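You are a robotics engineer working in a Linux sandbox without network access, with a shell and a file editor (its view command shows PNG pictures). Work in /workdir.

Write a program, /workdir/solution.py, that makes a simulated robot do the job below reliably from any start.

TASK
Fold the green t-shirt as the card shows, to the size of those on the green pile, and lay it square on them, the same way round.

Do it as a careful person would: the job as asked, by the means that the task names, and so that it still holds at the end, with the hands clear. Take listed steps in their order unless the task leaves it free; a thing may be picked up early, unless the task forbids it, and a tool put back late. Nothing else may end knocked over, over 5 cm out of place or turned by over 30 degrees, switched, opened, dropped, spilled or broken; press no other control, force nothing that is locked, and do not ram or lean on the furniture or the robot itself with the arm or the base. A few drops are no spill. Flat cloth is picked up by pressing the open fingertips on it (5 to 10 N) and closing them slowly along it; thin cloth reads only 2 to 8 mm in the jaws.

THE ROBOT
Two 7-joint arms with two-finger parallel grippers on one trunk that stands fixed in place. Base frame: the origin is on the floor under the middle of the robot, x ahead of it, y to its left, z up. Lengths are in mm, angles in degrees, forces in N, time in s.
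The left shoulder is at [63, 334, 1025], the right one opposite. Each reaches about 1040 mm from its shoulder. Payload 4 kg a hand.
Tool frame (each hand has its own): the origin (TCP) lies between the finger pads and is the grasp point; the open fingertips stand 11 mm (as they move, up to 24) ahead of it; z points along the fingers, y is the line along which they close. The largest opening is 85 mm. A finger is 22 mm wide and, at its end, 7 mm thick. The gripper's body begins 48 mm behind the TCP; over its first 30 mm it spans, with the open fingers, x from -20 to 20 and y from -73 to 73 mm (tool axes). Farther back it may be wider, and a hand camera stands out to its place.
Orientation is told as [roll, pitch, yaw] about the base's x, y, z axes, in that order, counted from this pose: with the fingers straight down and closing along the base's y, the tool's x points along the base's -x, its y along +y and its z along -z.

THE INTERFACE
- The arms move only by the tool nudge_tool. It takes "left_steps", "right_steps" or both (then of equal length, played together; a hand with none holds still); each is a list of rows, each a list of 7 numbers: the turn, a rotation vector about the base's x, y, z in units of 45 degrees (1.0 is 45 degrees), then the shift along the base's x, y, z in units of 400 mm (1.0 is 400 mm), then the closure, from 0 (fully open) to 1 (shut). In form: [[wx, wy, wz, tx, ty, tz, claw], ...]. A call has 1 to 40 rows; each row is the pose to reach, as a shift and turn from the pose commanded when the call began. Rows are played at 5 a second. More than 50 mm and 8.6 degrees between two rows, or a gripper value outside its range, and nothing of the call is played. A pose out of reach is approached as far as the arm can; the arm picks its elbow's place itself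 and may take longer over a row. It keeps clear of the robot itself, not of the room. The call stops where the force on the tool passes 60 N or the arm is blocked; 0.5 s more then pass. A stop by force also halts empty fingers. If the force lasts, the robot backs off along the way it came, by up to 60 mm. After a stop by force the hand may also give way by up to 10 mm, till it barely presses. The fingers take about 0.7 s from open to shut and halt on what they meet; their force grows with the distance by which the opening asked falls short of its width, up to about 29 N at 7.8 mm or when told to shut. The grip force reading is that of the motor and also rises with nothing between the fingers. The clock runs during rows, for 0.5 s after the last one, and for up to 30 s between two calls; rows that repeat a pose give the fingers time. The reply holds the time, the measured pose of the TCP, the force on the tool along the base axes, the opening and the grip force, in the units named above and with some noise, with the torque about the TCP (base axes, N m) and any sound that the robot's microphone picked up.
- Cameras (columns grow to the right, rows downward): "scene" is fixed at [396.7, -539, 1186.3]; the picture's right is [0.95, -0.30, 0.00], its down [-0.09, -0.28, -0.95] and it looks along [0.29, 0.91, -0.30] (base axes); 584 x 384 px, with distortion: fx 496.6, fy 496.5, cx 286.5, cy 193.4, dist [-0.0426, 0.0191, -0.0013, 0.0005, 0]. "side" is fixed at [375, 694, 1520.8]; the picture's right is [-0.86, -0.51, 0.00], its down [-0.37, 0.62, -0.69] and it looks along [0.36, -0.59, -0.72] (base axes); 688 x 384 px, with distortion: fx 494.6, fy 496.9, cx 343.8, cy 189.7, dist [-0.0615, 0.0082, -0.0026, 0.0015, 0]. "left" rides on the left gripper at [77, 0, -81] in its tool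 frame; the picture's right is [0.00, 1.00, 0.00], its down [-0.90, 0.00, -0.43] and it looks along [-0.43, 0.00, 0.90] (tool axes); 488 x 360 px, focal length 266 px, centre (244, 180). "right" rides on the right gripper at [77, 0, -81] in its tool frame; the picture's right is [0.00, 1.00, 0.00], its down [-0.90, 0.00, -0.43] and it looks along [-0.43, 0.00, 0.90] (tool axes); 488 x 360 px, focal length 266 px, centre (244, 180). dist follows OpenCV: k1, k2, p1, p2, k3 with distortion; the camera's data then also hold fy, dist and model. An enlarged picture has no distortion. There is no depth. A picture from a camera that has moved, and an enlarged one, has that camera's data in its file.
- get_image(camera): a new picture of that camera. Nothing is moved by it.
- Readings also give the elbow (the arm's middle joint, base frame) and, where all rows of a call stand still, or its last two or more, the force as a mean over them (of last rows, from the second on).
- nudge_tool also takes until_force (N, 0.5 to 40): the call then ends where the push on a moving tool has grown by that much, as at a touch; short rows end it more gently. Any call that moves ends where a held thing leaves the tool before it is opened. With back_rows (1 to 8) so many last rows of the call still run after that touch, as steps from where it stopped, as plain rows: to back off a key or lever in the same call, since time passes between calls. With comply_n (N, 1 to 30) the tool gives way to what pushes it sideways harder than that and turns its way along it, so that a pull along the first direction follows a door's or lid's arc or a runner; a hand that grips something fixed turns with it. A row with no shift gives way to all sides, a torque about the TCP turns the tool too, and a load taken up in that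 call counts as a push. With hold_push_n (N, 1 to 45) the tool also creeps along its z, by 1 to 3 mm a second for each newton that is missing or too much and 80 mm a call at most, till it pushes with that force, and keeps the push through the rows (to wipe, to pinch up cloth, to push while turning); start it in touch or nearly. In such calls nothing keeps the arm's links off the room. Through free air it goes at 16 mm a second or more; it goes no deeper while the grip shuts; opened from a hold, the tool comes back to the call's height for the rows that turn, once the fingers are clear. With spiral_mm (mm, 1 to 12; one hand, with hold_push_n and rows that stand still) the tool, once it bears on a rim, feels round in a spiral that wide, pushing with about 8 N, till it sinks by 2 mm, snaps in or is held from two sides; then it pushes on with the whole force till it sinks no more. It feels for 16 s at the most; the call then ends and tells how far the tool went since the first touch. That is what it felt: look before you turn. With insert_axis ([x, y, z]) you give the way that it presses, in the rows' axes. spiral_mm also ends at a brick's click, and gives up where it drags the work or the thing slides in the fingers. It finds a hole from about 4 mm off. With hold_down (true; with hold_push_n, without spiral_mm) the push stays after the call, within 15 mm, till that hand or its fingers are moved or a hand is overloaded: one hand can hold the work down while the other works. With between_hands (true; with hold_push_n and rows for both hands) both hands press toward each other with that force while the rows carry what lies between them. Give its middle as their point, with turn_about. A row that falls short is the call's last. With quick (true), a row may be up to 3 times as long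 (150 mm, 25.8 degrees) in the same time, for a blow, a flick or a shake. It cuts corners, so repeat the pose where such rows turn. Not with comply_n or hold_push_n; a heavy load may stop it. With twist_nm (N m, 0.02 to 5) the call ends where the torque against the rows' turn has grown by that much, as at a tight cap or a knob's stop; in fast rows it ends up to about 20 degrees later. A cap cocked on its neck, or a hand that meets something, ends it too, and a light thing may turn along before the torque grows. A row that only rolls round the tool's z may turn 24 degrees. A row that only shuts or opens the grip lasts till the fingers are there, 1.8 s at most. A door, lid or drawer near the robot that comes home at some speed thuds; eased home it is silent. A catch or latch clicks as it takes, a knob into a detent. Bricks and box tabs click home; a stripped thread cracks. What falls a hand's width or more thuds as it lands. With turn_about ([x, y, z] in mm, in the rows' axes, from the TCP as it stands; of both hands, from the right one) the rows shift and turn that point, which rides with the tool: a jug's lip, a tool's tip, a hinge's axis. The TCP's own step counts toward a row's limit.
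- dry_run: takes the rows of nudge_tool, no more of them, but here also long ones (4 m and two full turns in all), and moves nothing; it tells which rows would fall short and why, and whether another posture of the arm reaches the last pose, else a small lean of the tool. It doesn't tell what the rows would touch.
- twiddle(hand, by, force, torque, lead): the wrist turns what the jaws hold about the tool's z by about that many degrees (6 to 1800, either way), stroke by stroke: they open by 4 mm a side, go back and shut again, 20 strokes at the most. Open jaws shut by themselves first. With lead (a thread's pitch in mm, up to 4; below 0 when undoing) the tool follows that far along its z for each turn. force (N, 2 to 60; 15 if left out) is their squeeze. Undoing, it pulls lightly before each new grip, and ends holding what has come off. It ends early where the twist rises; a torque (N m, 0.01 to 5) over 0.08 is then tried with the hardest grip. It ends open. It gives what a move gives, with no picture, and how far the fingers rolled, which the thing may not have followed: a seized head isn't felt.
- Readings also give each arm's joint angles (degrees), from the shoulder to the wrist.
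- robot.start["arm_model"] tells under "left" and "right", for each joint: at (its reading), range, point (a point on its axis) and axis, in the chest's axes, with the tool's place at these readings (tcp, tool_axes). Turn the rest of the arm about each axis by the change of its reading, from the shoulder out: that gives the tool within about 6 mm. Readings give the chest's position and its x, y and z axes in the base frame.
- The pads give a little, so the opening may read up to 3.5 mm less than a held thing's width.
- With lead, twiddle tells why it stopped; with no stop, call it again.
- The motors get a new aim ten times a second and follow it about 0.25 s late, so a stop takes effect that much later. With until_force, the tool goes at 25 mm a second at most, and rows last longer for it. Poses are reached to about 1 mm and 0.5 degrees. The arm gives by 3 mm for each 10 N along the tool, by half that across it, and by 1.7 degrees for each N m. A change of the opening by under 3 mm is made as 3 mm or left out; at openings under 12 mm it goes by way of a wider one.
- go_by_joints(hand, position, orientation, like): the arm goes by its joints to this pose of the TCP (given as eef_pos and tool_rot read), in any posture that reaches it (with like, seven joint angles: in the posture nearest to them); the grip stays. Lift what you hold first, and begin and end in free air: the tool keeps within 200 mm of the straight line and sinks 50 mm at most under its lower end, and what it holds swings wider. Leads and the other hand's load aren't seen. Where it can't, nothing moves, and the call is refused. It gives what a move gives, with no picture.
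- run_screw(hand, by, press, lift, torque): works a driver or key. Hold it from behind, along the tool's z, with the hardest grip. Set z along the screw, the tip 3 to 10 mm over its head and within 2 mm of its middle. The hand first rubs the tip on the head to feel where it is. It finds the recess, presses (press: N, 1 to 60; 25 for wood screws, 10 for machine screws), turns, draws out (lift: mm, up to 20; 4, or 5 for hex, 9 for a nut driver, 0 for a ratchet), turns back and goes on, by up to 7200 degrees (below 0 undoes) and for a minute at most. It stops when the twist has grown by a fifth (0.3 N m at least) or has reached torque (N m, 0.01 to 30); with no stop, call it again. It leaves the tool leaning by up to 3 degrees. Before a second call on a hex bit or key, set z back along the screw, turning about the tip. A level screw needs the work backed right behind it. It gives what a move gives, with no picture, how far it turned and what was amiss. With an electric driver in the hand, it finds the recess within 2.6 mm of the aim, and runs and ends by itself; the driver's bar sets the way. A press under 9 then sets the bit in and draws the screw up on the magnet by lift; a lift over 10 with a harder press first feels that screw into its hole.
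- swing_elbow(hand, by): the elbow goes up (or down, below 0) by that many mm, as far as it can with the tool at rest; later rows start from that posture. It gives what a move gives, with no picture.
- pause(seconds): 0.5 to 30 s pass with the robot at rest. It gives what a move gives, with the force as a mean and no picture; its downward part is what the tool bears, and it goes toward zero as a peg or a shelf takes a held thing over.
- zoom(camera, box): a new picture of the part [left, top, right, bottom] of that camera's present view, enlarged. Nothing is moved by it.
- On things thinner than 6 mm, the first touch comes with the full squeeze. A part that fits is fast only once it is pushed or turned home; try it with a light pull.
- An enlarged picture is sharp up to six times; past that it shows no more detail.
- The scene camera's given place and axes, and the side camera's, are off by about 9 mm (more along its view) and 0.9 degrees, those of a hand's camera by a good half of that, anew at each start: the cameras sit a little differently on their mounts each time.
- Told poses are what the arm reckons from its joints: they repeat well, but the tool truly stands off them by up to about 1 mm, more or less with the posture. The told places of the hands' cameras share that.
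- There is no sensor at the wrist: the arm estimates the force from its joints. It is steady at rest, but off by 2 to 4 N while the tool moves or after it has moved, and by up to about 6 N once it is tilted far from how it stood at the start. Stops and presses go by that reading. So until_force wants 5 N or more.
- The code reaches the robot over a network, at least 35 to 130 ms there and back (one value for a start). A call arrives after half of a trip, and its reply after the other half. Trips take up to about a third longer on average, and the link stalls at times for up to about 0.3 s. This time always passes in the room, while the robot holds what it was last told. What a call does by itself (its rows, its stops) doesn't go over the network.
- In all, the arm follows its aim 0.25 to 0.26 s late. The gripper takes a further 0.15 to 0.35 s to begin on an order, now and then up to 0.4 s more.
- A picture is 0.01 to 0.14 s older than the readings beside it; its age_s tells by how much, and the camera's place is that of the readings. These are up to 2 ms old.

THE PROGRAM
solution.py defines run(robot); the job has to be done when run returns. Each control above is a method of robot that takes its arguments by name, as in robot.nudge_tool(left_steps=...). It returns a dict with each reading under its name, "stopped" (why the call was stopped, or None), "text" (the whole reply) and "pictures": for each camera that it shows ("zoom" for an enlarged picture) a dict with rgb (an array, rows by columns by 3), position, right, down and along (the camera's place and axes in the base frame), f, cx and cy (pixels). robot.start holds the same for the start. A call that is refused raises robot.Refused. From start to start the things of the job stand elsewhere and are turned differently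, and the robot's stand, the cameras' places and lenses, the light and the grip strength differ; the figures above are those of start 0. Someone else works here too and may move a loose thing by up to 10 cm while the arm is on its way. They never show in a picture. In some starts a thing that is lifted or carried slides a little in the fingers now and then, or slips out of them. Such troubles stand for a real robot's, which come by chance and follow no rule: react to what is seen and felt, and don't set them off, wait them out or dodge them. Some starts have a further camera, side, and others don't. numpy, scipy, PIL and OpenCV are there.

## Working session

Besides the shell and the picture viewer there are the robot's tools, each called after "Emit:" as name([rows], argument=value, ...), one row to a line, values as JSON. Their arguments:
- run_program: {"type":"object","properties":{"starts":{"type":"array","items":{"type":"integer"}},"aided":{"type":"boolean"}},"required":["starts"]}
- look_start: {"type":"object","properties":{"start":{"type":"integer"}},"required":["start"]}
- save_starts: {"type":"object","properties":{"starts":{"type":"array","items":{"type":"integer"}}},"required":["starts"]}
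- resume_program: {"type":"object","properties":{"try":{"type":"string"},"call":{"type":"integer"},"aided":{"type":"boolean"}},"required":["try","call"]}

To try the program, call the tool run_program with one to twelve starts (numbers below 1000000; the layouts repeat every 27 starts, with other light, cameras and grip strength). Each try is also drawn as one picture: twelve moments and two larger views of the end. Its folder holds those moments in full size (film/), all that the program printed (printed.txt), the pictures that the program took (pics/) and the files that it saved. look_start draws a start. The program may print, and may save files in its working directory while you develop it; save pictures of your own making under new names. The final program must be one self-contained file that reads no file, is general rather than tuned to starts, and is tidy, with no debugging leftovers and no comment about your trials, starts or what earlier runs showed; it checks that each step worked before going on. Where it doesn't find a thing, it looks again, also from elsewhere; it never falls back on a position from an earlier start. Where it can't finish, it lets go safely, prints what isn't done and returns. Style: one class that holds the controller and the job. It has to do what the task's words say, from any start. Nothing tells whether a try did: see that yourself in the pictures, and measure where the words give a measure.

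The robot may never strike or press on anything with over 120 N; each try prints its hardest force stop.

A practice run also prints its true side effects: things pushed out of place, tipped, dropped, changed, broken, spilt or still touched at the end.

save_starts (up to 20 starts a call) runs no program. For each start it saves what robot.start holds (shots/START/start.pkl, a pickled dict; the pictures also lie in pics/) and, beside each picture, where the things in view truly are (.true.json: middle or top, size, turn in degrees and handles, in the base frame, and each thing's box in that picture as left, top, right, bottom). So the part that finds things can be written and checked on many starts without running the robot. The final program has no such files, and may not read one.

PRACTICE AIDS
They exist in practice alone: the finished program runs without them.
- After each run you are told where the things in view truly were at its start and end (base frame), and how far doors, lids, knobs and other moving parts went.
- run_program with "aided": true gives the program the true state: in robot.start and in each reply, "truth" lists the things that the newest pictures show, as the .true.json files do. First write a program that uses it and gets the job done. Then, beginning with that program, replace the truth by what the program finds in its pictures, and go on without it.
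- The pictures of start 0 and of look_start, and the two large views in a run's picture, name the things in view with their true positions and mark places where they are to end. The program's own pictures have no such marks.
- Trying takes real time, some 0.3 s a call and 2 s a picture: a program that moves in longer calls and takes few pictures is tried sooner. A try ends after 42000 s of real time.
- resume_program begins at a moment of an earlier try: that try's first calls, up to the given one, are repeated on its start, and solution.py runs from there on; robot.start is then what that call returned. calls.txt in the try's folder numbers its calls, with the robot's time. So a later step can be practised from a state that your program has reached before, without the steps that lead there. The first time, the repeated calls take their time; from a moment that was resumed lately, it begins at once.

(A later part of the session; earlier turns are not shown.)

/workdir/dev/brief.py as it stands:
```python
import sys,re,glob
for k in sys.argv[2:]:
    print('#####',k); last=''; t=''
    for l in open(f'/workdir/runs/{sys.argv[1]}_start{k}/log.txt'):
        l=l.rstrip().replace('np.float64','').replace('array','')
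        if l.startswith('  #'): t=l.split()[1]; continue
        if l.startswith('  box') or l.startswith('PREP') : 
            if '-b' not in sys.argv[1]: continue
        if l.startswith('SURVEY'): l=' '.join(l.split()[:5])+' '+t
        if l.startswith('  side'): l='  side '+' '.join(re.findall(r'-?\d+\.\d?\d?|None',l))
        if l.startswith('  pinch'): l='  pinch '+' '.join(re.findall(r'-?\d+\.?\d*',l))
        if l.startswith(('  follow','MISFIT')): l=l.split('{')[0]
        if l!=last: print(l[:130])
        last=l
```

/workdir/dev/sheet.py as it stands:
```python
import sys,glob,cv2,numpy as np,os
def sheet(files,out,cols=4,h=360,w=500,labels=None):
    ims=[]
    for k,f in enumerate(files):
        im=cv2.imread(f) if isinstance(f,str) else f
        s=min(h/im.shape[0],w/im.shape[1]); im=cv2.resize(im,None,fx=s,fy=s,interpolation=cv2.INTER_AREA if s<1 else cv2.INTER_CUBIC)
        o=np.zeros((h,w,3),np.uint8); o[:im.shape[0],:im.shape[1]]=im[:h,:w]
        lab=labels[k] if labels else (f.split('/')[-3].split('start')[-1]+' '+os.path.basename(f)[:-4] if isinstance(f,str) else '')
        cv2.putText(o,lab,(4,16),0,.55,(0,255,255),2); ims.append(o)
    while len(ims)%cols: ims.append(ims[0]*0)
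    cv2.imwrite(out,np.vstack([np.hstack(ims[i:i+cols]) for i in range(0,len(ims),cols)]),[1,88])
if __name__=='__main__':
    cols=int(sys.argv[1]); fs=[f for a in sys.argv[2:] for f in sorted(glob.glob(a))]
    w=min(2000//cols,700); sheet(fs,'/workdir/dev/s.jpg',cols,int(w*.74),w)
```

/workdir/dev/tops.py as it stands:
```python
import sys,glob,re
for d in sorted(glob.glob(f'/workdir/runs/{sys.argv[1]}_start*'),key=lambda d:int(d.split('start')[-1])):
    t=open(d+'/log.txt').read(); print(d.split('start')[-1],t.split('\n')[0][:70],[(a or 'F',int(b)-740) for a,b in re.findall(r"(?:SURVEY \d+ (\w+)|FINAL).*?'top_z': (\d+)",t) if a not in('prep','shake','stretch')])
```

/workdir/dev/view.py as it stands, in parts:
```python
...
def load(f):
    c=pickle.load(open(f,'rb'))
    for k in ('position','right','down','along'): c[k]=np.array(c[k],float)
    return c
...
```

View /workdir/dev/s.jpg

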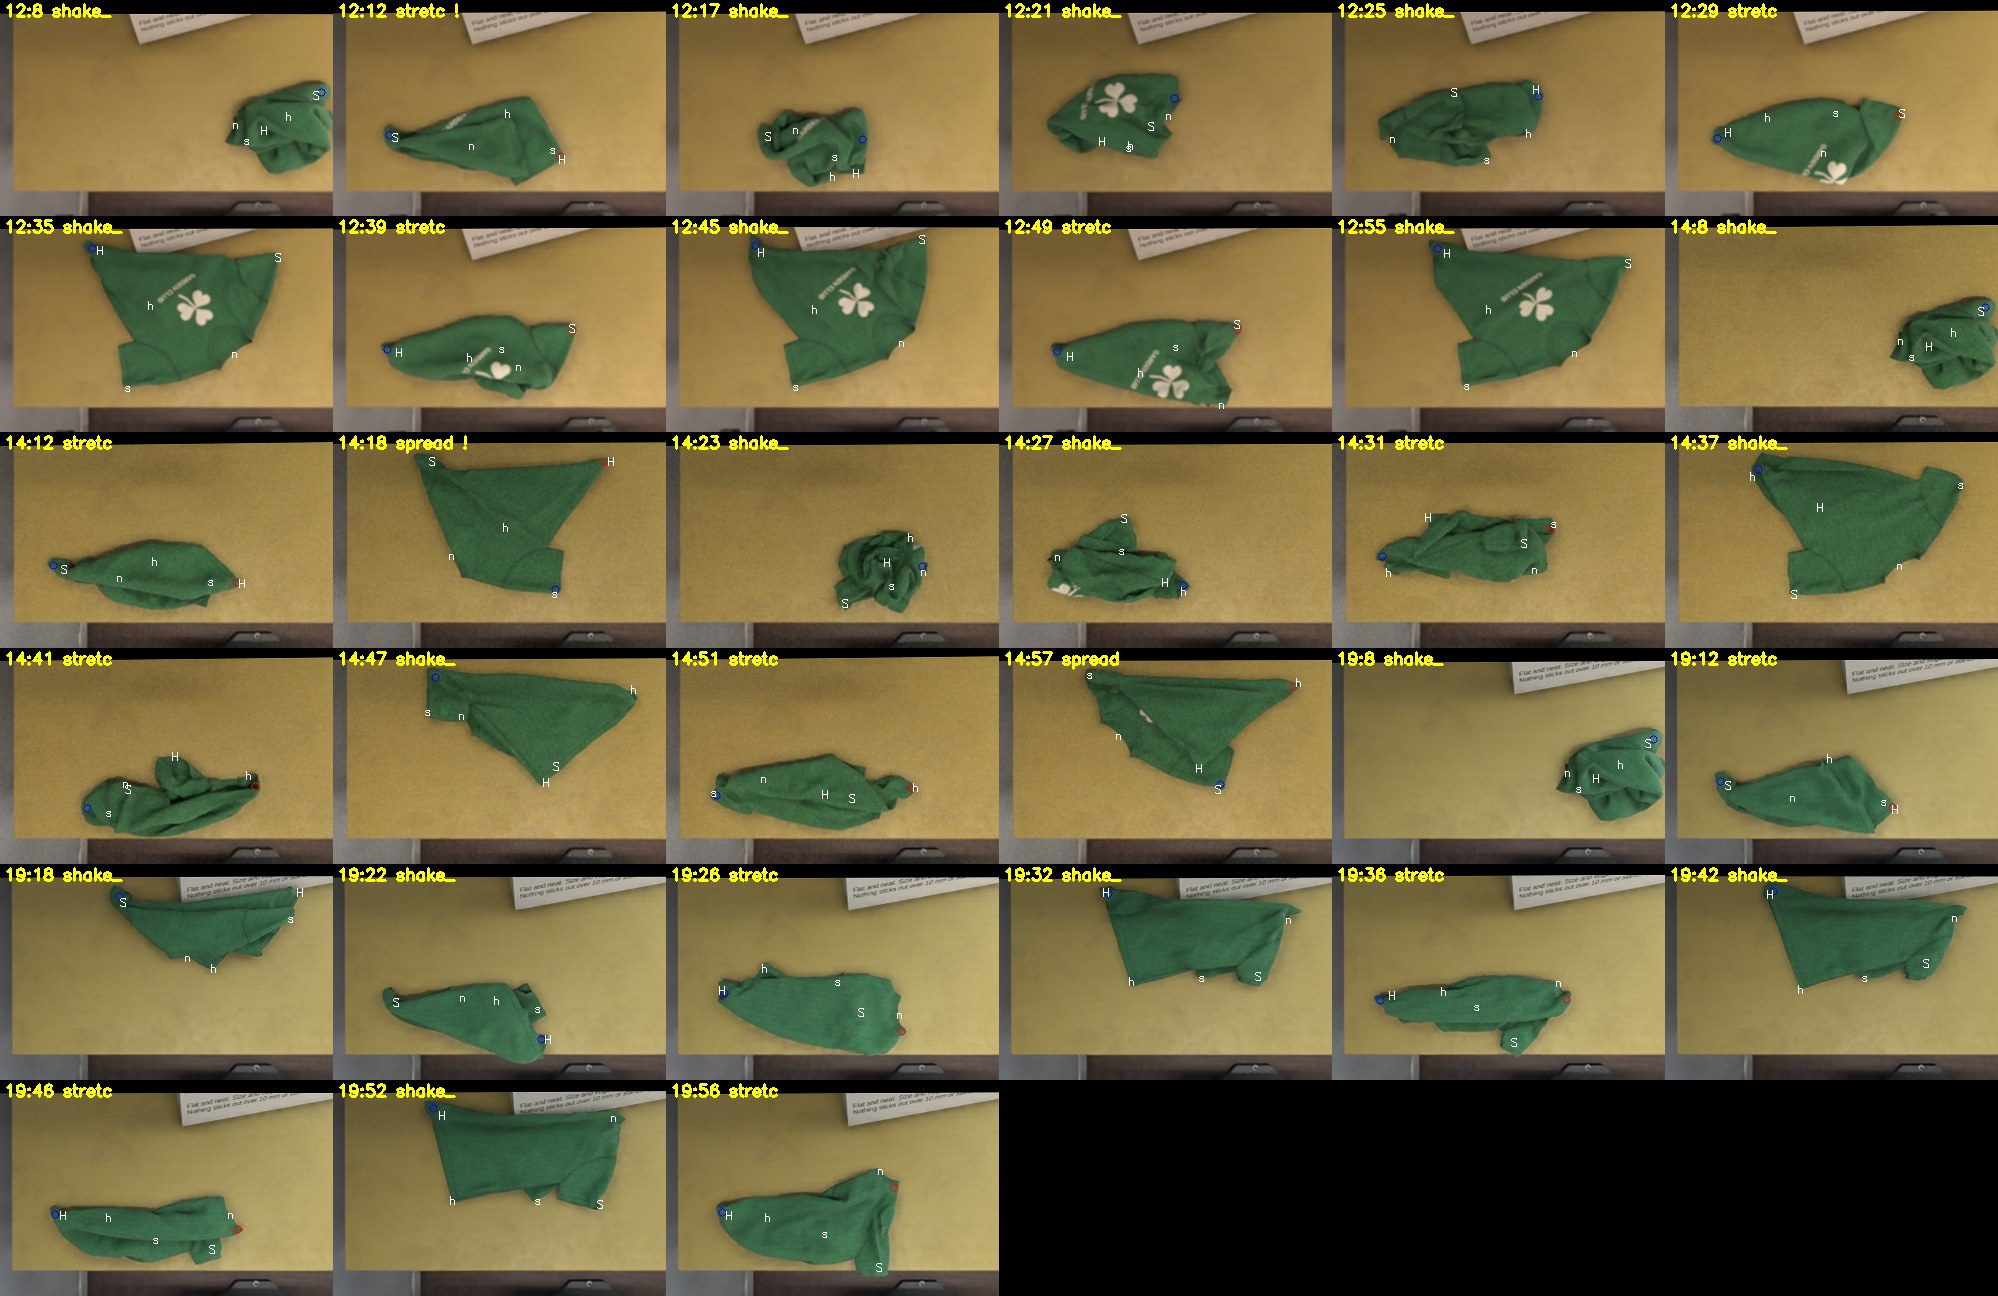

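```bash
cd /workdir; sed -n '/def stretch_out/,/def /p' dev/core_012.py; sed -n '/def shake_out/,/def /p' dev/core_012.py; for r in 012_start2 014_start13 014_start21; do echo $r; grep -m1 -A12 "== stretch_out" runs/$r/log.txt | cut -c1-230 | grep -v SURVEY | head -10; done
```

```text
    def stretch_out(self, shirt):
        """Takes the long-drawn shirt by both ends, pulls it taut and draws it on to the table."""
        grips = {}
        for hand, way, depth in zip(HANDS, ([0, 1], [0, -1]), (14, 9)):
            end, inward = self.corner(shirt, shirt["centre"] + 600 * np.array(way), np.array(way))
            grips[hand] = (self.on_table(end + depth * inward, inward), bearing(inward), np.zeros(2))
        self.pinch(grips, 30, thickness=8)
        right_y = max(150, self.pile["outline"][:, 1].max() + 80)
        span = np.linalg.norm(grips["left"][0] - grips["right"][0])

        def both(x, height, span, skew=0):
    def shake_out(self, end, inward, depth):
        """Lifts the shirt by one end until it hangs, and lays it out along the table."""
        point = self.on_table(end + depth * inward, inward)
        self.pinch({"left": (point, bearing(inward), np.zeros(2))}, 40, thickness=12)
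        start, finish = np.array([self.edge + 135, 160]), np.array([self.edge + 145, 700])
        way = [self.at("left", height=60)]
        for share, height in ((0, 570), (0, 530), (0.33, 400), (0.57, 275), (0.8, 150), (1, 15)):
            point = start + share * (finish - start)
            heading = self.outward("left", point)
            way.append([*point, height, heading, *(min(height / 13, 40) * unit(heading)), 0])
        self.move({"left": way})
        self.release({"left": (0, 0)}, 34)

    def stretch_out(self, shirt):
012_start2
== stretch_out
  pinch {'left': ([635.3, 702.2], -110), 'right': ([579.9, 287.3], 74)} (30,) {'thickness': 8}
  #33 t=75.9 real=687 l:[635.7, 702.3, 28.3, 70.1, -0.0, 0.0] F[-0.5, 1.1, -0.4] o30.0 j7=-24.8 r:[579.1, 287.2, 28.3, 73.6, 6.2, 22.1] F[2.0, -1.1, -0.4] o29.6 j7=30.1 
  #34 t=77.6 real=733 l:[634.7, 703.6, 4.3, 70.6, 0.0, 0.1] F[0.4, 0.7, 0.6] o30.0 j7=-24.8 r:[579.9, 287.4, 3.7, 73.5, 6.3, 22.1] F[-0.3, -0.6, 1.7] o29.6 j7=30.6 
  #35 t=86.2 real=1066 l:[636.8, 703.1, 1.5, 70.4, 0.6, -0.0] F[1.0, -1.0, 6.1] o7.4 j7=-24.3 r:[581.9, 292.0, -0.4, 73.4, 6.6, 22.0] F[-1.5, -4.0, 5.8] o4.3 j7=30.1 
  #38 t=89.0 real=1180 l:[512.8, 567.8, 366.6, 27.5, 13.1, 7.3] F[-0.8, 0.5, -1.3] o7.0 j7=8.7 r:[514.2, 149.3, 365.5, 47.3, 11.3, 12.3] F[0.4, 0.6, -1.2] o4.3 j7=1.0 
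  #39 t=92.9 real=1324 l:[514.6, 640.3, 369.0, 34.1, 12.2, 8.0] F[-0.4, -3.5, 0.1] o7.4 j7=10.7 stopped in row 2 (left hand): the force on the tool changed by as much as was asked; the c
  #40 t=96.3 real=1448 l:[866.6, 609.4, 9.4, 18.9, 25.6, 9.4] F[-0.7, -0.7, 1.1] o7.0 j7=7.1 r:[810.3, 149.6, 9.2, 32.8, 29.7, 19.3] F[1.2, 0.6, 1.3] o4.3 j7=1.6 
  #43 t=99.5 real=1523 l:[866.3, 609.2, 68.8, 19.0, 26.1, 9.2] F[-0.7, 1.0, 1.3] o30.4 j7=7.5 r:[809.5, 148.8, 68.0, 32.9, 29.7, 19.2] F[-0.8, -1.7, 0.2] o30.4 j7=1.3 
  #44 t=104.0 real=1533 l:[609.7, 430.1, 439.9, 0.1, 15.0, 0.2] F[0.0, -0.7, -0.1] o84.6 j7=16.6 r:[420.2, -430.1, 289.6, 0.2, 15.0, -0.0] F[0.1, -1.0, 0.0] o85.0 j7=22.0 
014_start13
== stretch_out
  pinch {'left': ([627.8, 703.9], -110), 'right': ([578.5, 291.0], 70)} (30, 4) {}
  #35 t=80.5 real=631 l:[628.4, 704.5, 27.8, 70.2, -0.2, -0.0] F[-1.5, 1.0, -1.4] o30.3 j7=-25.2 r:[578.7, 290.4, 28.2, 70.3, 8.0, 21.9] F[-0.7, 1.2, -0.9] o29.6 j7=28.6 
  #36 t=82.3 real=668 l:[627.4, 704.1, 4.2, 70.2, -0.2, -0.0] F[-0.1, 0.2, -1.1] o30.3 j7=-24.5 r:[577.9, 291.4, 4.7, 69.7, 7.7, 21.6] F[0.7, 0.8, 0.2] o29.6 j7=28.3 
  #37 t=90.1 real=956 l:[627.8, 704.9, 1.8, 70.6, 0.3, 0.3] F[-1.7, 0.7, 5.9] o6.8 j7=-24.6 r:[580.0, 292.9, -0.4, 70.2, 7.9, 21.6] F[-0.5, -1.4, 6.5] o4.8 j7=28.7 
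  #40 t=92.9 real=1059 l:[512.3, 564.5, 366.2, 27.1, 13.0, 6.9] F[-0.5, -1.8, -1.9] o6.8 j7=7.3 r:[511.4, 148.8, 363.5, 47.0, 11.0, 12.1] F[0.9, 1.5, -2.2] o4.8 j7=2.4 
  #41 t=96.9 real=1199 l:[514.2, 648.5, 369.7, 35.0, 12.4, 8.3] F[-1.4, -4.6, -2.4] o7.1 j7=9.8 
  #42 t=100.4 real=1333 l:[864.8, 619.2, 8.0, 19.8, 25.9, 9.5] F[-0.5, -1.0, -1.1] o6.8 j7=7.3 r:[808.6, 149.7, 9.6, 33.1, 29.5, 19.1] F[-0.5, 3.1, 0.9] o4.8 j7=4.7 
  #45 t=102.8 real=1395 l:[864.7, 620.8, 67.8, 19.8, 26.2, 9.5] F[-0.7, 0.9, -1.4] o29.9 j7=6.5 r:[809.1, 146.8, 67.5, 33.0, 29.6, 18.9] F[0.1, 0.9, -0.7] o29.9 j7=4.3 
  #46 t=107.3 real=1407 l:[610.4, 429.8, 440.8, -0.0, 15.2, -0.1] F[-1.4, 0.4, -0.7] o85.3 j7=16.6 r:[419.8, -429.2, 290.2, -0.1, 15.0, 0.1] F[0.4, 0.8, -1.3] o85.3 j7=21.6 
014_start21
== stretch_out
  pinch {'left': ([636.2, 710.0], -112), 'right': ([590.7, 297.9], 72)} (30, 4) {}
  #35 t=79.5 real=596 l:[636.8, 710.1, 28.8, 67.8, 0.1, -0.2] F[0.7, 0.5, -0.4] o30.4 j7=-23.3 r:[590.7, 298.0, 28.7, 72.1, 7.9, 24.7] F[0.5, 0.7, -1.8] o30.0 j7=30.0 
  #36 t=80.6 real=612 l:[635.6, 710.7, 4.3, 67.9, 0.1, -0.1] F[-0.2, -1.1, -0.7] o30.4 j7=-22.8 r:[590.9, 297.7, 4.2, 72.1, 7.9, 24.7] F[-0.9, 1.0, 0.1] o30.0 j7=30.5 
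  #37 t=93.3 real=995 l:[636.0, 712.0, -0.2, 68.0, 0.2, 0.2] F[-0.7, -0.6, 6.1] o4.2 j7=-22.9 r:[593.3, 299.5, -1.0, 72.1, 8.1, 25.0] F[1.9, 0.5, 5.3] o3.4 j7=30.8 
  #40 t=97.0 real=1140 l:[515.7, 563.2, 367.5, 27.1, 13.0, 6.7] F[1.4, -1.1, 0.7] o3.4 j7=8.1 r:[514.8, 149.7, 363.9, 47.0, 11.1, 12.3] F[-0.7, 0.6, -1.3] o3.0 j7=0.8 
  #41 t=101.4 real=1284 l:[517.5, 646.4, 369.9, 34.8, 12.4, 8.5] F[1.6, -5.0, -0.6] o4.2 j7=9.8 stopped in row 2 (left hand): the force on the tool changed by as much as was asked; the c
  #42 t=104.9 real=1414 l:[867.8, 615.1, 8.7, 19.2, 26.5, 9.3] F[0.6, -2.6, 0.1] o3.4 j7=7.5 r:[811.8, 148.9, 9.6, 32.9, 29.8, 19.3] F[0.1, 3.5, -1.9] o3.0 j7=1.8 
  #45 t=108.0 real=1482 l:[866.9, 616.2, 68.1, 19.3, 26.5, 9.4] F[0.5, 0.0, -0.6] o29.6 j7=6.5 r:[811.2, 148.0, 70.0, 32.6, 29.9, 19.1] F[0.8, 1.7, -2.3] o30.4 j7=1.2 
  #46 t=112.5 real=1492 l:[610.1, 430.5, 439.9, -0.2, 15.3, -0.2] F[0.3, -0.2, -0.9] o85.1 j7=17.0 r:[420.1, -429.5, 289.4, 0.1, 15.3, -0.1] F[-0.3, 1.3, -0.5] o85.1 j7=22.0 
```

```bash
cd /workdir; python3 dev/seq.py 014 13,22,15
```

```text
(no output)
```

View /workdir/dev/s.jpg

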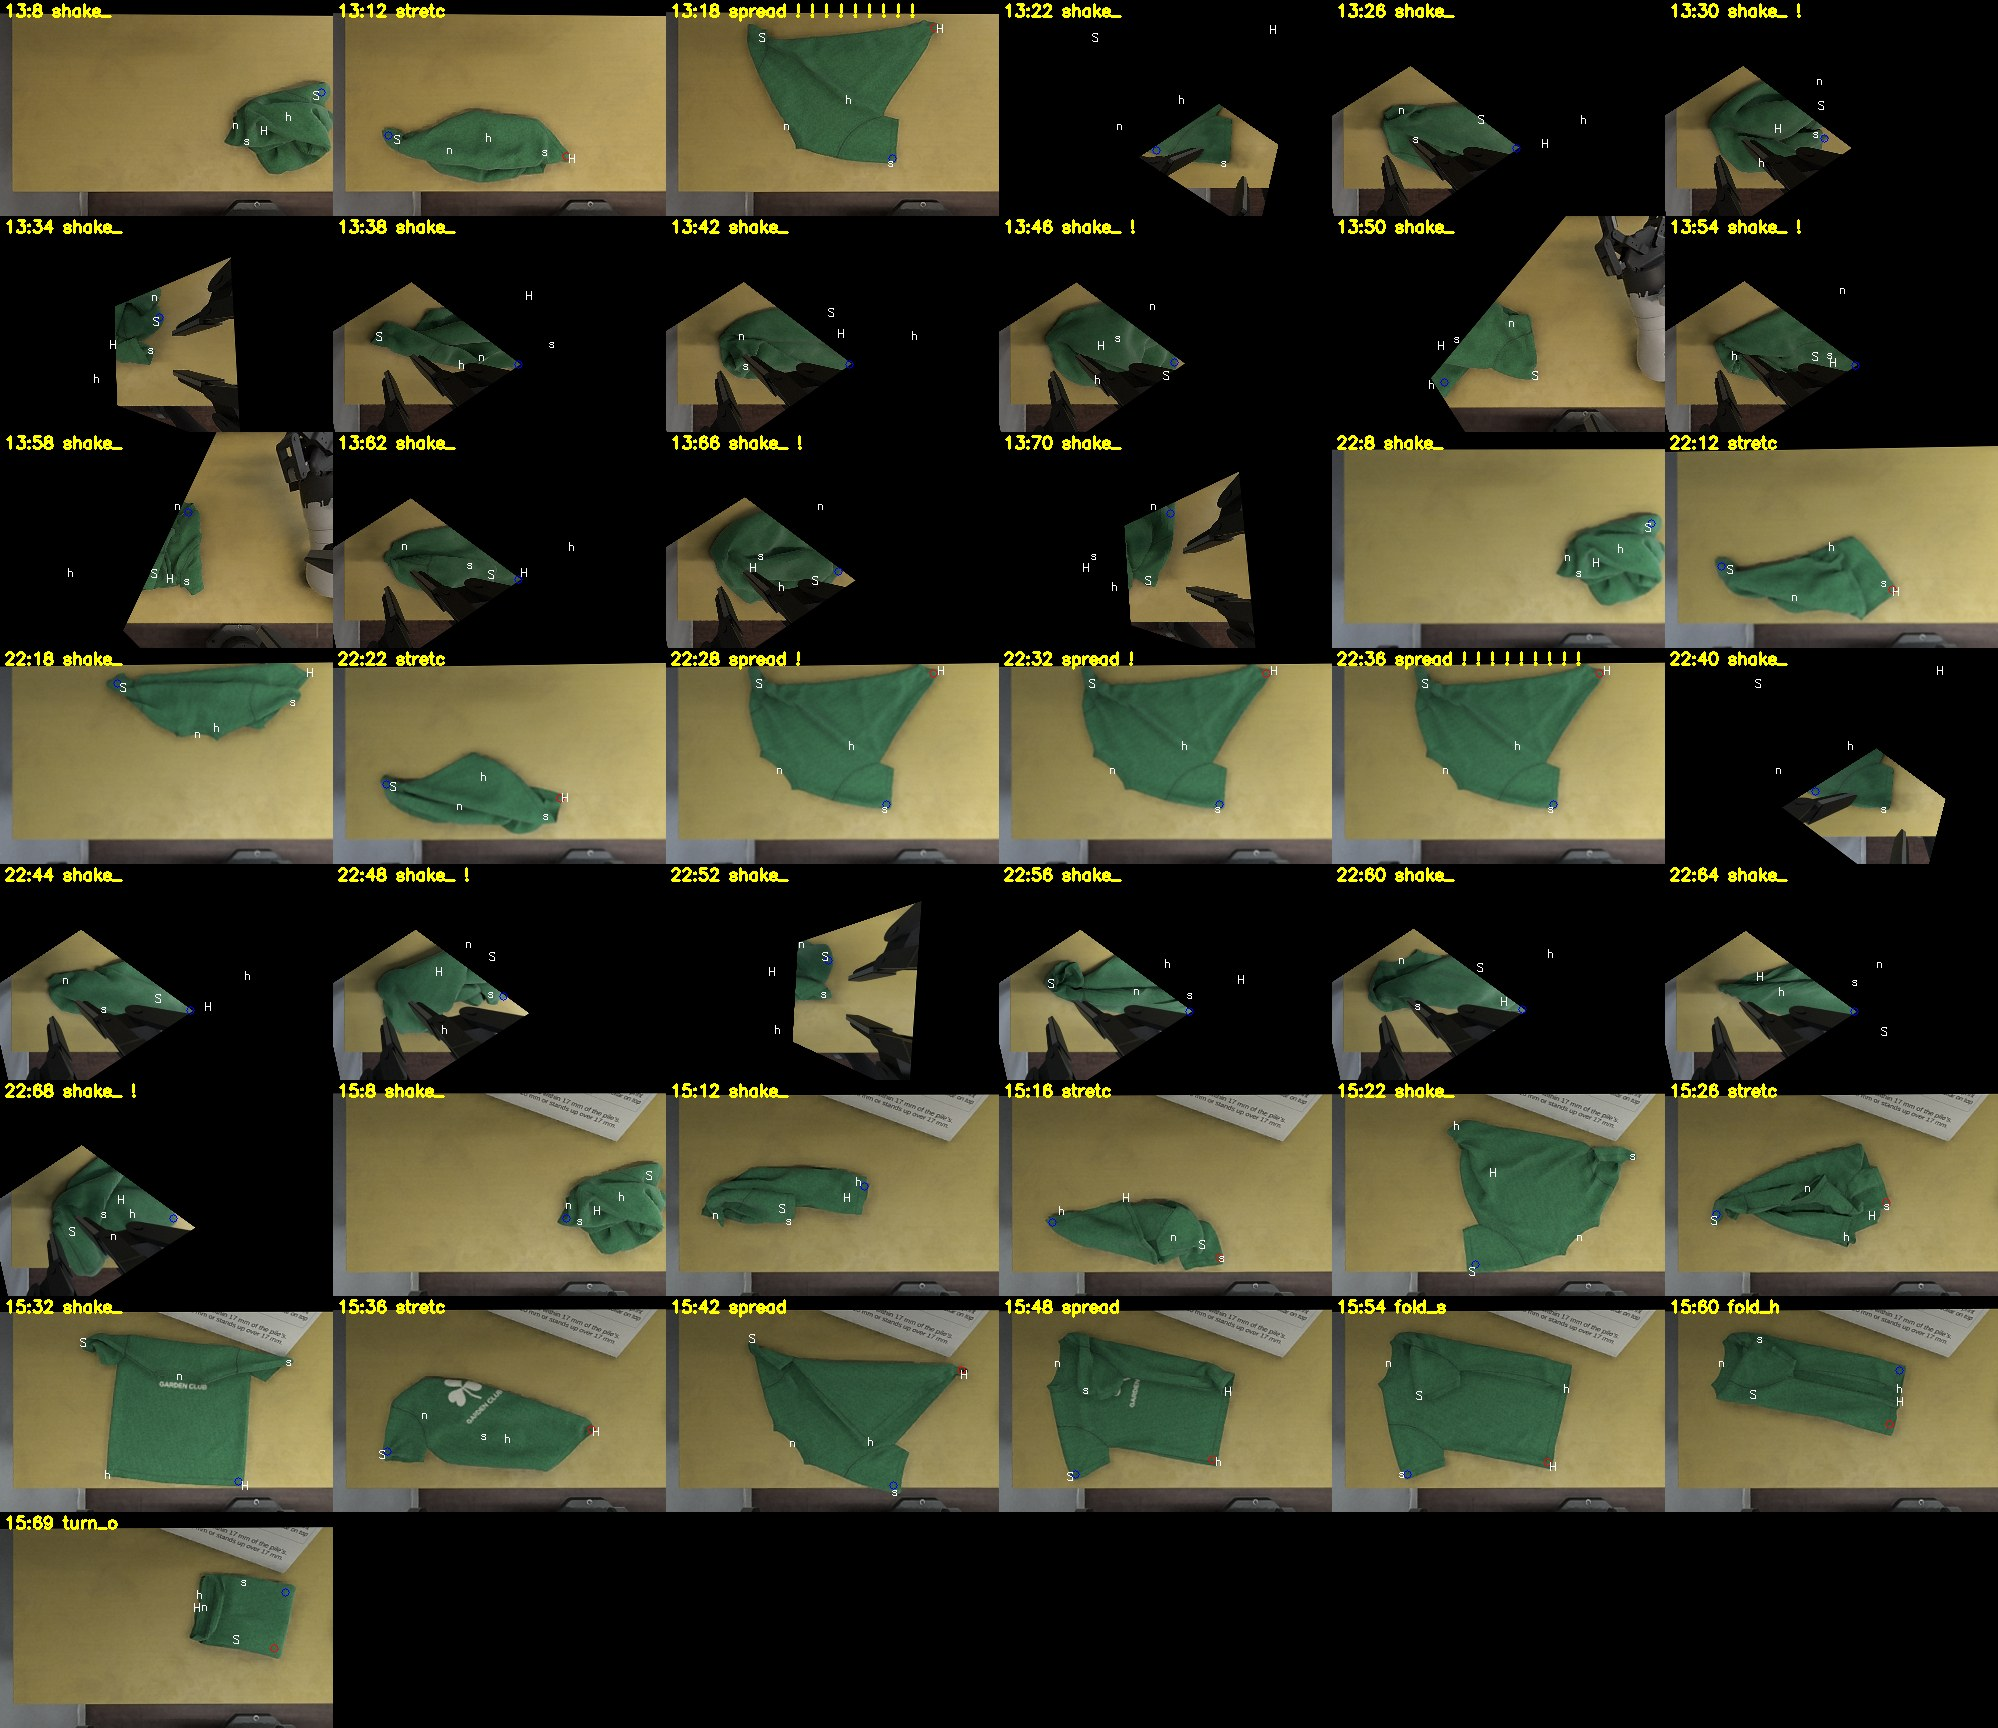

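```bash
cd /workdir; sed -n 56,82p runs/014_start13/log.txt | cut -c1-250 | grep -v TROUBLE; sed -n '/def release/,/def /p' dev/core_012.py; python3 - <<'E'
import sys,glob; sys.path.insert(0,'dev')
from view import load
from sheet import sheet
import numpy as np
ims=[];labs=[]
for r in '012_start2 012_start4 012_start5 014_start13 014_start14 014_start21 014_start19 014_start22 014_start12'.split():
    for n in ('stretch_shut','stretch_end'):
        f=sorted(glob.glob(f'runs/{r}/my/*{n}*'))
        if len(f)>1: ims.append(np.ascontiguousarray(load(f[1])['rgb'][60:,60:-60,::-1])); labs.append(r+n[7:])
sheet(ims,'dev/s.jpg',6,270,333,labs)
E
```

```text
  #55 t=117.9 real=1506 l:[573.5, 307.7, 15.6, -34.2, 0.1, -0.1] F[-1.2, -0.6, 0.3] o85.3 j7=38.1 r:[890.9, 231.4, 82.6, 23.0, 89.0, 46.8] F[1.5, 1.8, 0.1] o85.3 j7=-9.6 stopped in row 1 (right hand): the arm was blocked; the commanded pose is now th
  #56 t=118.8 real=1509 l:[573.4, 307.7, 15.5, -34.2, -0.0, -0.0] F[-1.0, -0.6, 0.7] o85.3 j7=38.1 r:[891.4, 231.9, 86.4, 23.2, 89.6, 47.3] F[1.8, 0.9, 1.2] o85.3 j7=-8.7 stopped in row 1 (right hand): the arm was blocked; the commanded pose is now t
  #57 t=119.8 real=1513 l:[573.4, 307.7, 15.5, -34.2, 0.1, -0.1] F[-1.9, -1.0, 0.3] o85.3 j7=38.1 r:[895.2, 236.2, 105.7, 23.3, 92.4, 49.5] F[1.9, 1.6, -0.3] o85.3 j7=-1.6 stopped in row 1 (right hand): the arm was blocked; the commanded pose is now 
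  #58 t=120.7 real=1516 l:[573.4, 307.7, 15.5, -34.2, -0.0, -0.0] F[-2.3, -0.8, 0.7] o85.3 j7=38.1 r:[896.0, 236.4, 110.4, 23.0, 93.2, 49.8] F[1.5, 1.3, 0.8] o85.3 j7=0.0 stopped in row 1 (right hand): the arm was blocked; the commanded pose is now t
  #59 t=121.6 real=1520 l:[573.5, 307.6, 15.5, -34.2, -0.0, -0.0] F[-2.3, -0.5, 0.8] o85.3 j7=38.1 r:[896.5, 236.4, 112.3, 22.9, 93.4, 49.8] F[1.8, 1.2, 1.6] o85.3 j7=1.1 stopped in row 1 (right hand): the arm was blocked; the commanded pose is now t
  #60 t=122.5 real=1523 l:[573.4, 307.7, 15.5, -34.2, -0.0, -0.0] F[-2.5, -0.8, 0.9] o85.3 j7=38.1 r:[897.0, 237.0, 114.1, 23.0, 93.6, 50.0] F[0.5, 1.8, 1.4] o85.3 j7=2.0 stopped in row 1 (right hand): the arm was blocked; the commanded pose is now t
  #61 t=123.5 real=1528 l:[573.2, 307.7, 15.7, -34.2, 0.1, -0.1] F[-2.4, -0.6, 0.8] o85.3 j7=38.1 r:[897.6, 235.7, 123.1, 22.9, 94.9, 50.3] F[1.3, 1.1, 0.7] o85.3 j7=7.5  right hand out of reach, approached as far as the arm can: row 1 (row 1: joint 
SURVEY 22 stretched 14330 0 {'centre': [764.0, 441.0, 747.0], 'top_z': 767.0, 'own_corners': [[708.0, 412.0, 742.0], [871.0, 200.0, 746.0], [563.0, 312.0, 748.0], [852.0, 611.0, 746.0]], 'lies_open': 0.62, 'neck': [649.0, 554.0, 742.0]}
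  side {'neck': np.float64(0.31), 'sleeve': np.float64(0.72), 'side': np.float64(0.14), 'hem': np.float64(0.0)} [626.5, 563.7] -36.1 fold None
== shake_out
  pinch {'left': ([594.2, 466.0], -81)} (40, 6) {}
  #64 t=129.2 real=1542 l:[594.9, 466.1, 31.6, 99.0, 0.2, -0.2] F[0.3, 0.4, 0.4] o39.4 j7=-57.4  the right forearm leant on something, up to 21 N hardest press of base, trunk or arm so far: 55 N stops so far: 9
  #65 t=130.9 real=1555 l:[594.1, 466.2, 5.3, 98.5, -0.0, 0.1] F[-0.3, 0.9, -0.2] o39.4 j7=-55.6  the right forearm leant on something, up to 16 N hardest press of base, trunk or arm so far: 55 N stops so far: 9
  #66 t=139.5 real=1752 l:[596.2, 467.3, 1.9, 98.5, 0.2, 0.2] F[1.3, 0.5, 6.3] o2.4 j7=-55.5  the right forearm leant on something, up to 15 N hardest press of base, trunk or arm so far: 55 N stops so far: 9
  #68 t=147.4 real=1979 l:[630.1, 699.7, 12.5, 32.7, 0.8, 1.1] F[-0.3, -0.1, 0.0] o2.4 j7=12.4  the right forearm leant on something, up to 17 N hardest press of base, trunk or arm so far: 55 N stops so far: 9
  #70 t=150.2 real=2025 l:[631.0, 698.6, 72.3, 32.7, 0.9, 1.0] F[0.8, 0.1, -0.6] o34.3 j7=11.0  the right forearm leant on something, up to 15 N hardest press of base, trunk or arm so far: 55 N stops so far: 9
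  #71 t=151.3 real=2028 l:[630.7, 698.8, 72.6, 32.8, 0.9, 1.0] F[1.0, 0.3, -0.3] o34.3 j7=11.0 r:[895.8, 237.6, 123.8, 23.0, 94.8, 51.0] F[1.8, 2.6, 0.0] o85.3 j7=6.4  right hand out of reach, approached as far as the arm can: row 1 (row 1: joint 4 a
SURVEY 26 shaken 28199 0 {'centre': [633.0, 502.0, 753.0], 'top_z': 778.0, 'own_corners': [[663.0, 251.0, 754.0], [608.0, 342.0, 746.0], [618.0, 639.0, 741.0], [662.0, 488.0, 746.0]], 'lies_open': 0.41, 'neck': [685.0, 673.0, 742.0]}
  side {'neck': np.float64(0.65), 'sleeve': np.float64(0.68), 'side': np.float64(0.0), 'hem': np.float64(0.0)} [649.7, 442.1] 147.0 fold None
== shake_out
    def release(self, wipes, opening=None):
        """Opens the hands, strokes the pinched edges flat along the given vectors and rises."""
        rows = {}
        for hand, wipe in wipes.items():
            now = self.at(hand, opening=opening or self.JAW)
            rows[hand] = [now + [*(part * np.asarray(wipe, float)), rise, 0, 0, 0, 0]
                          for part, rise in ((0, 0), (0.5, 1), (1, 3), (1.2, 20), (1.2, 60))]
        self.play(rows)

    def withdraw(self, left):
```

View /workdir/dev/s.jpg

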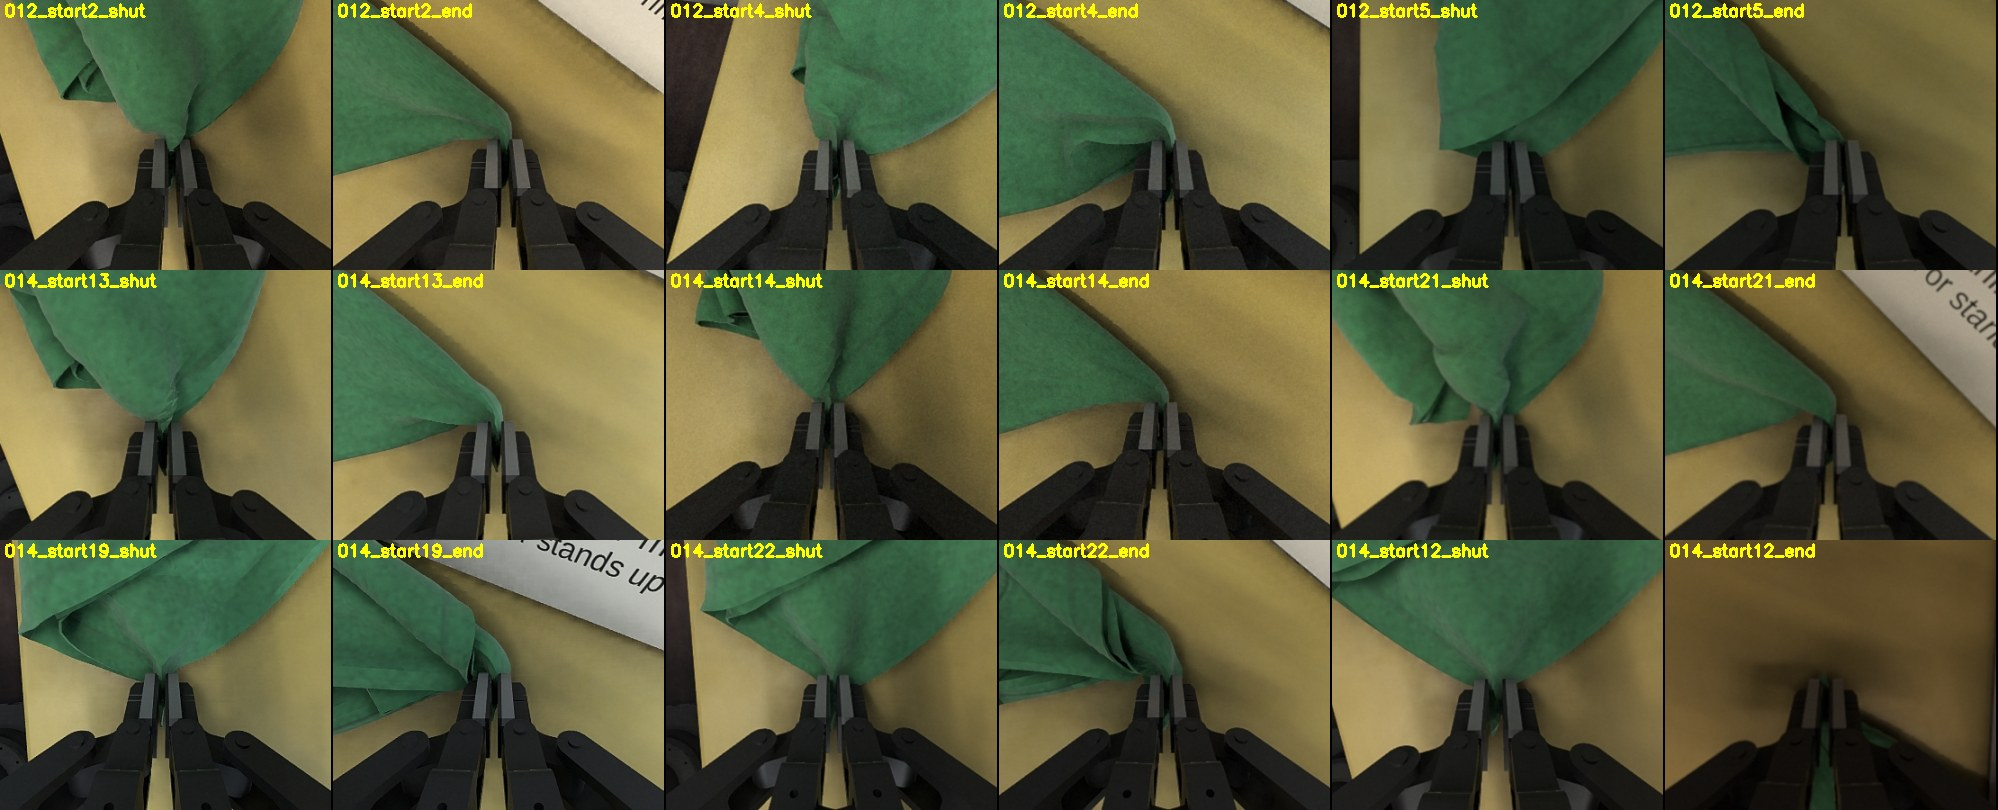

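```bash
cd /workdir
for k in 15 16 18 20 21 23; do echo $k $(head -1 runs/014_start$k/log.txt) $(grep -A1 "SURVEY.*\(narrowed\|folded\)" runs/014_start$k/log.txt | grep box | cut -c1-200| grep -o "width.*" | tr -d "'") $(grep -o "follow.*{" runs/014_start$k/log.txt) $(grep -o "MISFIT [0-9.inf]*" runs/014_start$k/log.txt); done; python3 dev/hemcal.py 014; python3 dev/fin.py 014;  python3 dev/tops.py 014 2>&1 | tail -12; python3 dev/st.py 014 turn_zoom -1 6 pile; cp dev/s.jpg dev/a.jpg; python3 dev/st.py 014 hem_zoom -1 6 530 830 110 420; cp dev/s.jpg dev/b.jpg;  python3 dev/st.py 014 final_look -1 6 raw; cp dev/s.jpg dev/c.jpg; python3 -c "
import cv2,numpy as np
cv2.imwrite('dev/s.jpg',np.vstack([cv2.imread(f'dev/{n}.jpg')[:,:1998] for n in 'bac']))"
```

```text
15 VARIANT (7, 32, 24, 32, 44, 8) width: 162.6, length: 431.2, out: 6.2} 78.5 0.97 width: 166.2, length: 215.7, out: 4.4} 80.5 0.97 follow planned [-71.0, -349.0] seen [-65.6, -339.2] -0.0 { MISFIT 14.3
16 VARIANT (14, 32, 24, 32, 44, 4) width: 168.3, length: 430.7, out: 7.5} 75.1 0.97 width: 167.5, length: 218.3, out: 5.8} 77.1 0.95 follow planned [-92.7, -348.4] seen [-85.4, -333.7] -2.1 { MISFIT 22.7
18 VARIANT (7, 16, 24, 32, 34, 4) width: 169.5, length: 427.2, out: 9.4} 74.0 0.98 width: 168.2, length: 222.9, out: 3.0} 78.2 0.92 follow planned [-99.0, -345.2] seen [-103.3, -333.0] 0.8 { MISFIT 21.8
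20 VARIANT (7, 32, 44, 16, 34, 8) width: 169.5, length: 423.5, out: 15.4} 73.6 0.98 width: 173.2, length: 235.2, out: 5.8} 74.1 0.89 follow planned [-100.9, -341.9] seen [-105.3, -326.7] -2.2 { MISFIT 47.7
21 VARIANT (14, 32, 24, 32, 34, 8) width: 162.3, length: 421.5, out: 14.3} 73.6 0.96 width: 165.4, length: 208.6, out: 4.0} 72.9 0.93 follow planned [-98.9, -335.7] seen [-97.7, -319.7] -2.9 { MISFIT 21.8
23 VARIANT (7, 32, 44, 16, 44, 4) width: 165.2, length: 426.6, out: 9.0} 78.0 0.97 width: 168.7, length: 231.4, out: 5.4} 81.4 0.9 follow planned [-71.1, -334.4] seen [-75.3, -324.3] 1.4 { MISFIT 17.0
15 glance [724. 372.] -0.0 w0.90 later [ 4. 15.] 1.9 skew 2.3 | l mat [-403.  -65.] edge -432 fin [-32. -65.] fold -231 loop 27 | r mat [-403.   66.] edge -433 fin [-28.  65.] fold -226 loop 19
16 glance [724. 372.] -2.1 w0.90 later [4. 3.] 0.2 skew 0.3 | l mat [-404.  -68.] edge -433 fin [-29. -68.] fold -220 loop 8 | r mat [-403.   68.] edge -434 fin [-26.  67.] fold -219 loop 7
18 glance [695. 372.] 0.8 w0.87 later [3. 6.] 2.1 skew 2.0 | l mat [-399.  -70.] edge -427 fin [-36. -68.] fold -221 loop 8 | r mat [-401.   73.] edge -437 fin [-31.  68.] fold -216 loop -6
20 glance [701. 371.] -2.2 w0.91 later [10.  6.] -0.7 skew 2.5 | l mat [-396.  -69.] edge -424 fin [-38. -67.] fold -221 loop 10 | r mat [-398.   72.] edge -436 fin [-34.  68.] fold -215 loop -11
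21 glance [715. 372.] -2.9 w0.91 later [3. 4.] 2.5 skew 4.6 | l mat [-393.  -66.] edge -423 fin [-41. -64.] fold -220 loop 5 | r mat [-397.   64.] edge -436 fin [-38.  65.] fold -210 loop -26
23 glance [715. 373.] 1.4 w0.72 later [ 4. 13.] 0.6 skew 3.5 | l mat [-398.  -67.] edge -426 fin [-35. -65.] fold -223 loop 14 | r mat [-400.   67.] edge -435 fin [-30.  66.] fold -215 loop -6
15  hem [419. 422.] hem [425. 426.] top/left [-8. -3.] foot/right [-3. -4.] print [-37.   3.] [-38.   2.] 1695 2061 turn -2 1.7 neck [-122.  411.] pred -3
16  hem [422. 420.] hem [427. 426.] top/left [-7. -2.] foot/right [-3. -4.] print [-36.   4.] [-38.   2.] 1736 2088 turn 0 1.7 neck [290. 387.] pred 2
18  hem [422. 420.] hem [423. 423.] top/left [-9. -3.] foot/right [-3. -4.] print [-38.   4.] [-39.   2.] 1724 2093 turn -2 1.9 neck [-20. 460.] pred -2
20  hem [421. 413.] hem [424. 419.] top/left [-8. -3.] foot/right [-3. -4.] print [-34.   4.] [-35.   2.] 1646 1952 turn -3 2.0 neck [106. 472.] pred -4
21  hem [428. 414.] hem [419. 422.] top/left [-9. -2.] foot/right [-3. -5.] print [-35.   5.] [-37.   2.] 1690 2079 turn -2 1.2 neck [ 82. 484.] pred -1
23  hem [422. 420.] hem [424. 427.] top/left [-8. -3.] foot/right [-3. -4.] print [-35.   4.] [-37.   2.] 1703 2085 turn 0 1.2 neck [ 77. 414.] pred 2
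12 VARIANT (0, 16, 44, 16, 44, 4) [('heaped', 73), ('shaken', 52), ('shaken', 79), ('shaken', 48), ('shaken', 57), ('shaken', 41), ('stretched', 31), ('shaken', 55), ('stretched', 37), ('shaken', 48), ('stretched', 34)]
13 VARIANT (7, 16, 44, 16, 44, 8) [('heaped', 73), ('shaken', 53), ('stretched', 27), ('stretched', 27), ('shaken', 38), ('shaken', 58), ('shaken', 58), ('shaken', 67), ('shaken', 49), ('shaken', 59), ('heaped', 53), ('shaken', 56), ('heaped', 46), ('shaken', 43), ('shaken', 57), ('shaken', 57)]
14 VARIANT (14, 16, 44, 16, 34, 8) [('heaped', 73), ('shaken', 59), ('stretched', 28), ('shaken', 79), ('shaken', 60), ('shaken', 61), ('stretched', 27), ('shaken', 60), ('stretched', 26), ('shaken', 48), ('stretched', 40)]
15 VARIANT (7, 32, 24, 32, 44, 8) [('heaped', 73), ('shaken', 61), ('shaken', 64), ('stretched', 42), ('shaken', 46), ('stretched', 30), ('shaken', 43), ('stretched', 30), ('spread', 38), ('spread', 41), ('narrowed', 37), ('folded', 38)]
16 VARIANT (14, 32, 24, 32, 44, 4) [('heaped', 73), ('shaken', 57), ('stretched', 28), ('spread', 29), ('spread', 23), ('narrowed', 33), ('folded', 44)]
17 VARIANT (0, 32, 24, 32, 34, 8) [('heaped', 73), ('shaken', 62), ('stretched', 29), ('stretched', 29), ('stretched', 29), ('stretched', 29), ('stretched', 29), ('stretched', 29), ('stretched', 29), ('stretched', 29), ('stretched', 29), ('stretched', 29), ('stretched', 29), ('stretched', 29), ('stretched', 29), ('stretched', 29), ('stretched', 29), ('stretched', 29), ('stretched', 29), ('stretched', 29), ('stretched', 29), ('stretched', 29), ('stretched', 29), ('stretched', 29), ('stretched', 29), ('stretched', 29), ('stretched', 29), ('stretched', 29), ('stretched', 29), ('stretched', 29), ('stretched', 29), ('stretched', 29), ('stretched', 29), ('stretched',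 29), ('stretched', 29), ('stretched', 29), ('stretched', 29), ('stretched', 29), ('stretched', 29), ('stretched', 29), ('stretched', 29), ('stretched', 29), ('stretched', 29), ('stretched', 29), ('stretched', 29), ('stretched', 29), ('stretched', 29), ('stretched', 29), ('stretched', 29), ('stretched', 29)]
18 VARIANT (7, 16, 24, 32, 34, 4) [('heaped', 73), ('shaken', 53), ('stretched', 26), ('spread', 40), ('spread', 32), ('narrowed', 35), ('folded', 50)]
19 VARIANT (14, 16, 44, 16, 44, 8) [('heaped', 73), ('shaken', 51), ('stretched', 37), ('shaken', 50), ('shaken', 41), ('stretched', 42), ('shaken', 50), ('stretched', 40), ('shaken', 48), ('stretched', 42), ('shaken', 47)]
20 VARIANT (7, 32, 44, 16, 34, 8) [('heaped', 73), ('shaken', 61), ('stretched', 30), ('spread', 33), ('spread', 35), ('narrowed', 35), ('folded', 51)]
21 VARIANT (14, 32, 24, 32, 34, 8) [('heaped', 73), ('shaken', 55), ('stretched', 31), ('spread', 33), ('spread', 38), ('narrowed', 38), ('folded', 52)]
22 VARIANT (7, 16, 24, 32, 44, 8) [('heaped', 73), ('shaken', 56), ('stretched', 37), ('shaken', 50), ('stretched', 35), ('stretched', 35), ('stretched', 35), ('stretched', 35), ('shaken', 51), ('shaken', 60), ('shaken', 60), ('shaken', 74), ('shaken', 55), ('shaken', 58), ('shaken', 63)]
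23 VARIANT (7, 32, 44, 16, 44, 4) [('heaped', 73), ('shaken', 48), ('stretched', 35), ('spread', 39), ('spread', 31), ('narrowed', 30), ('folded', 43)]
```

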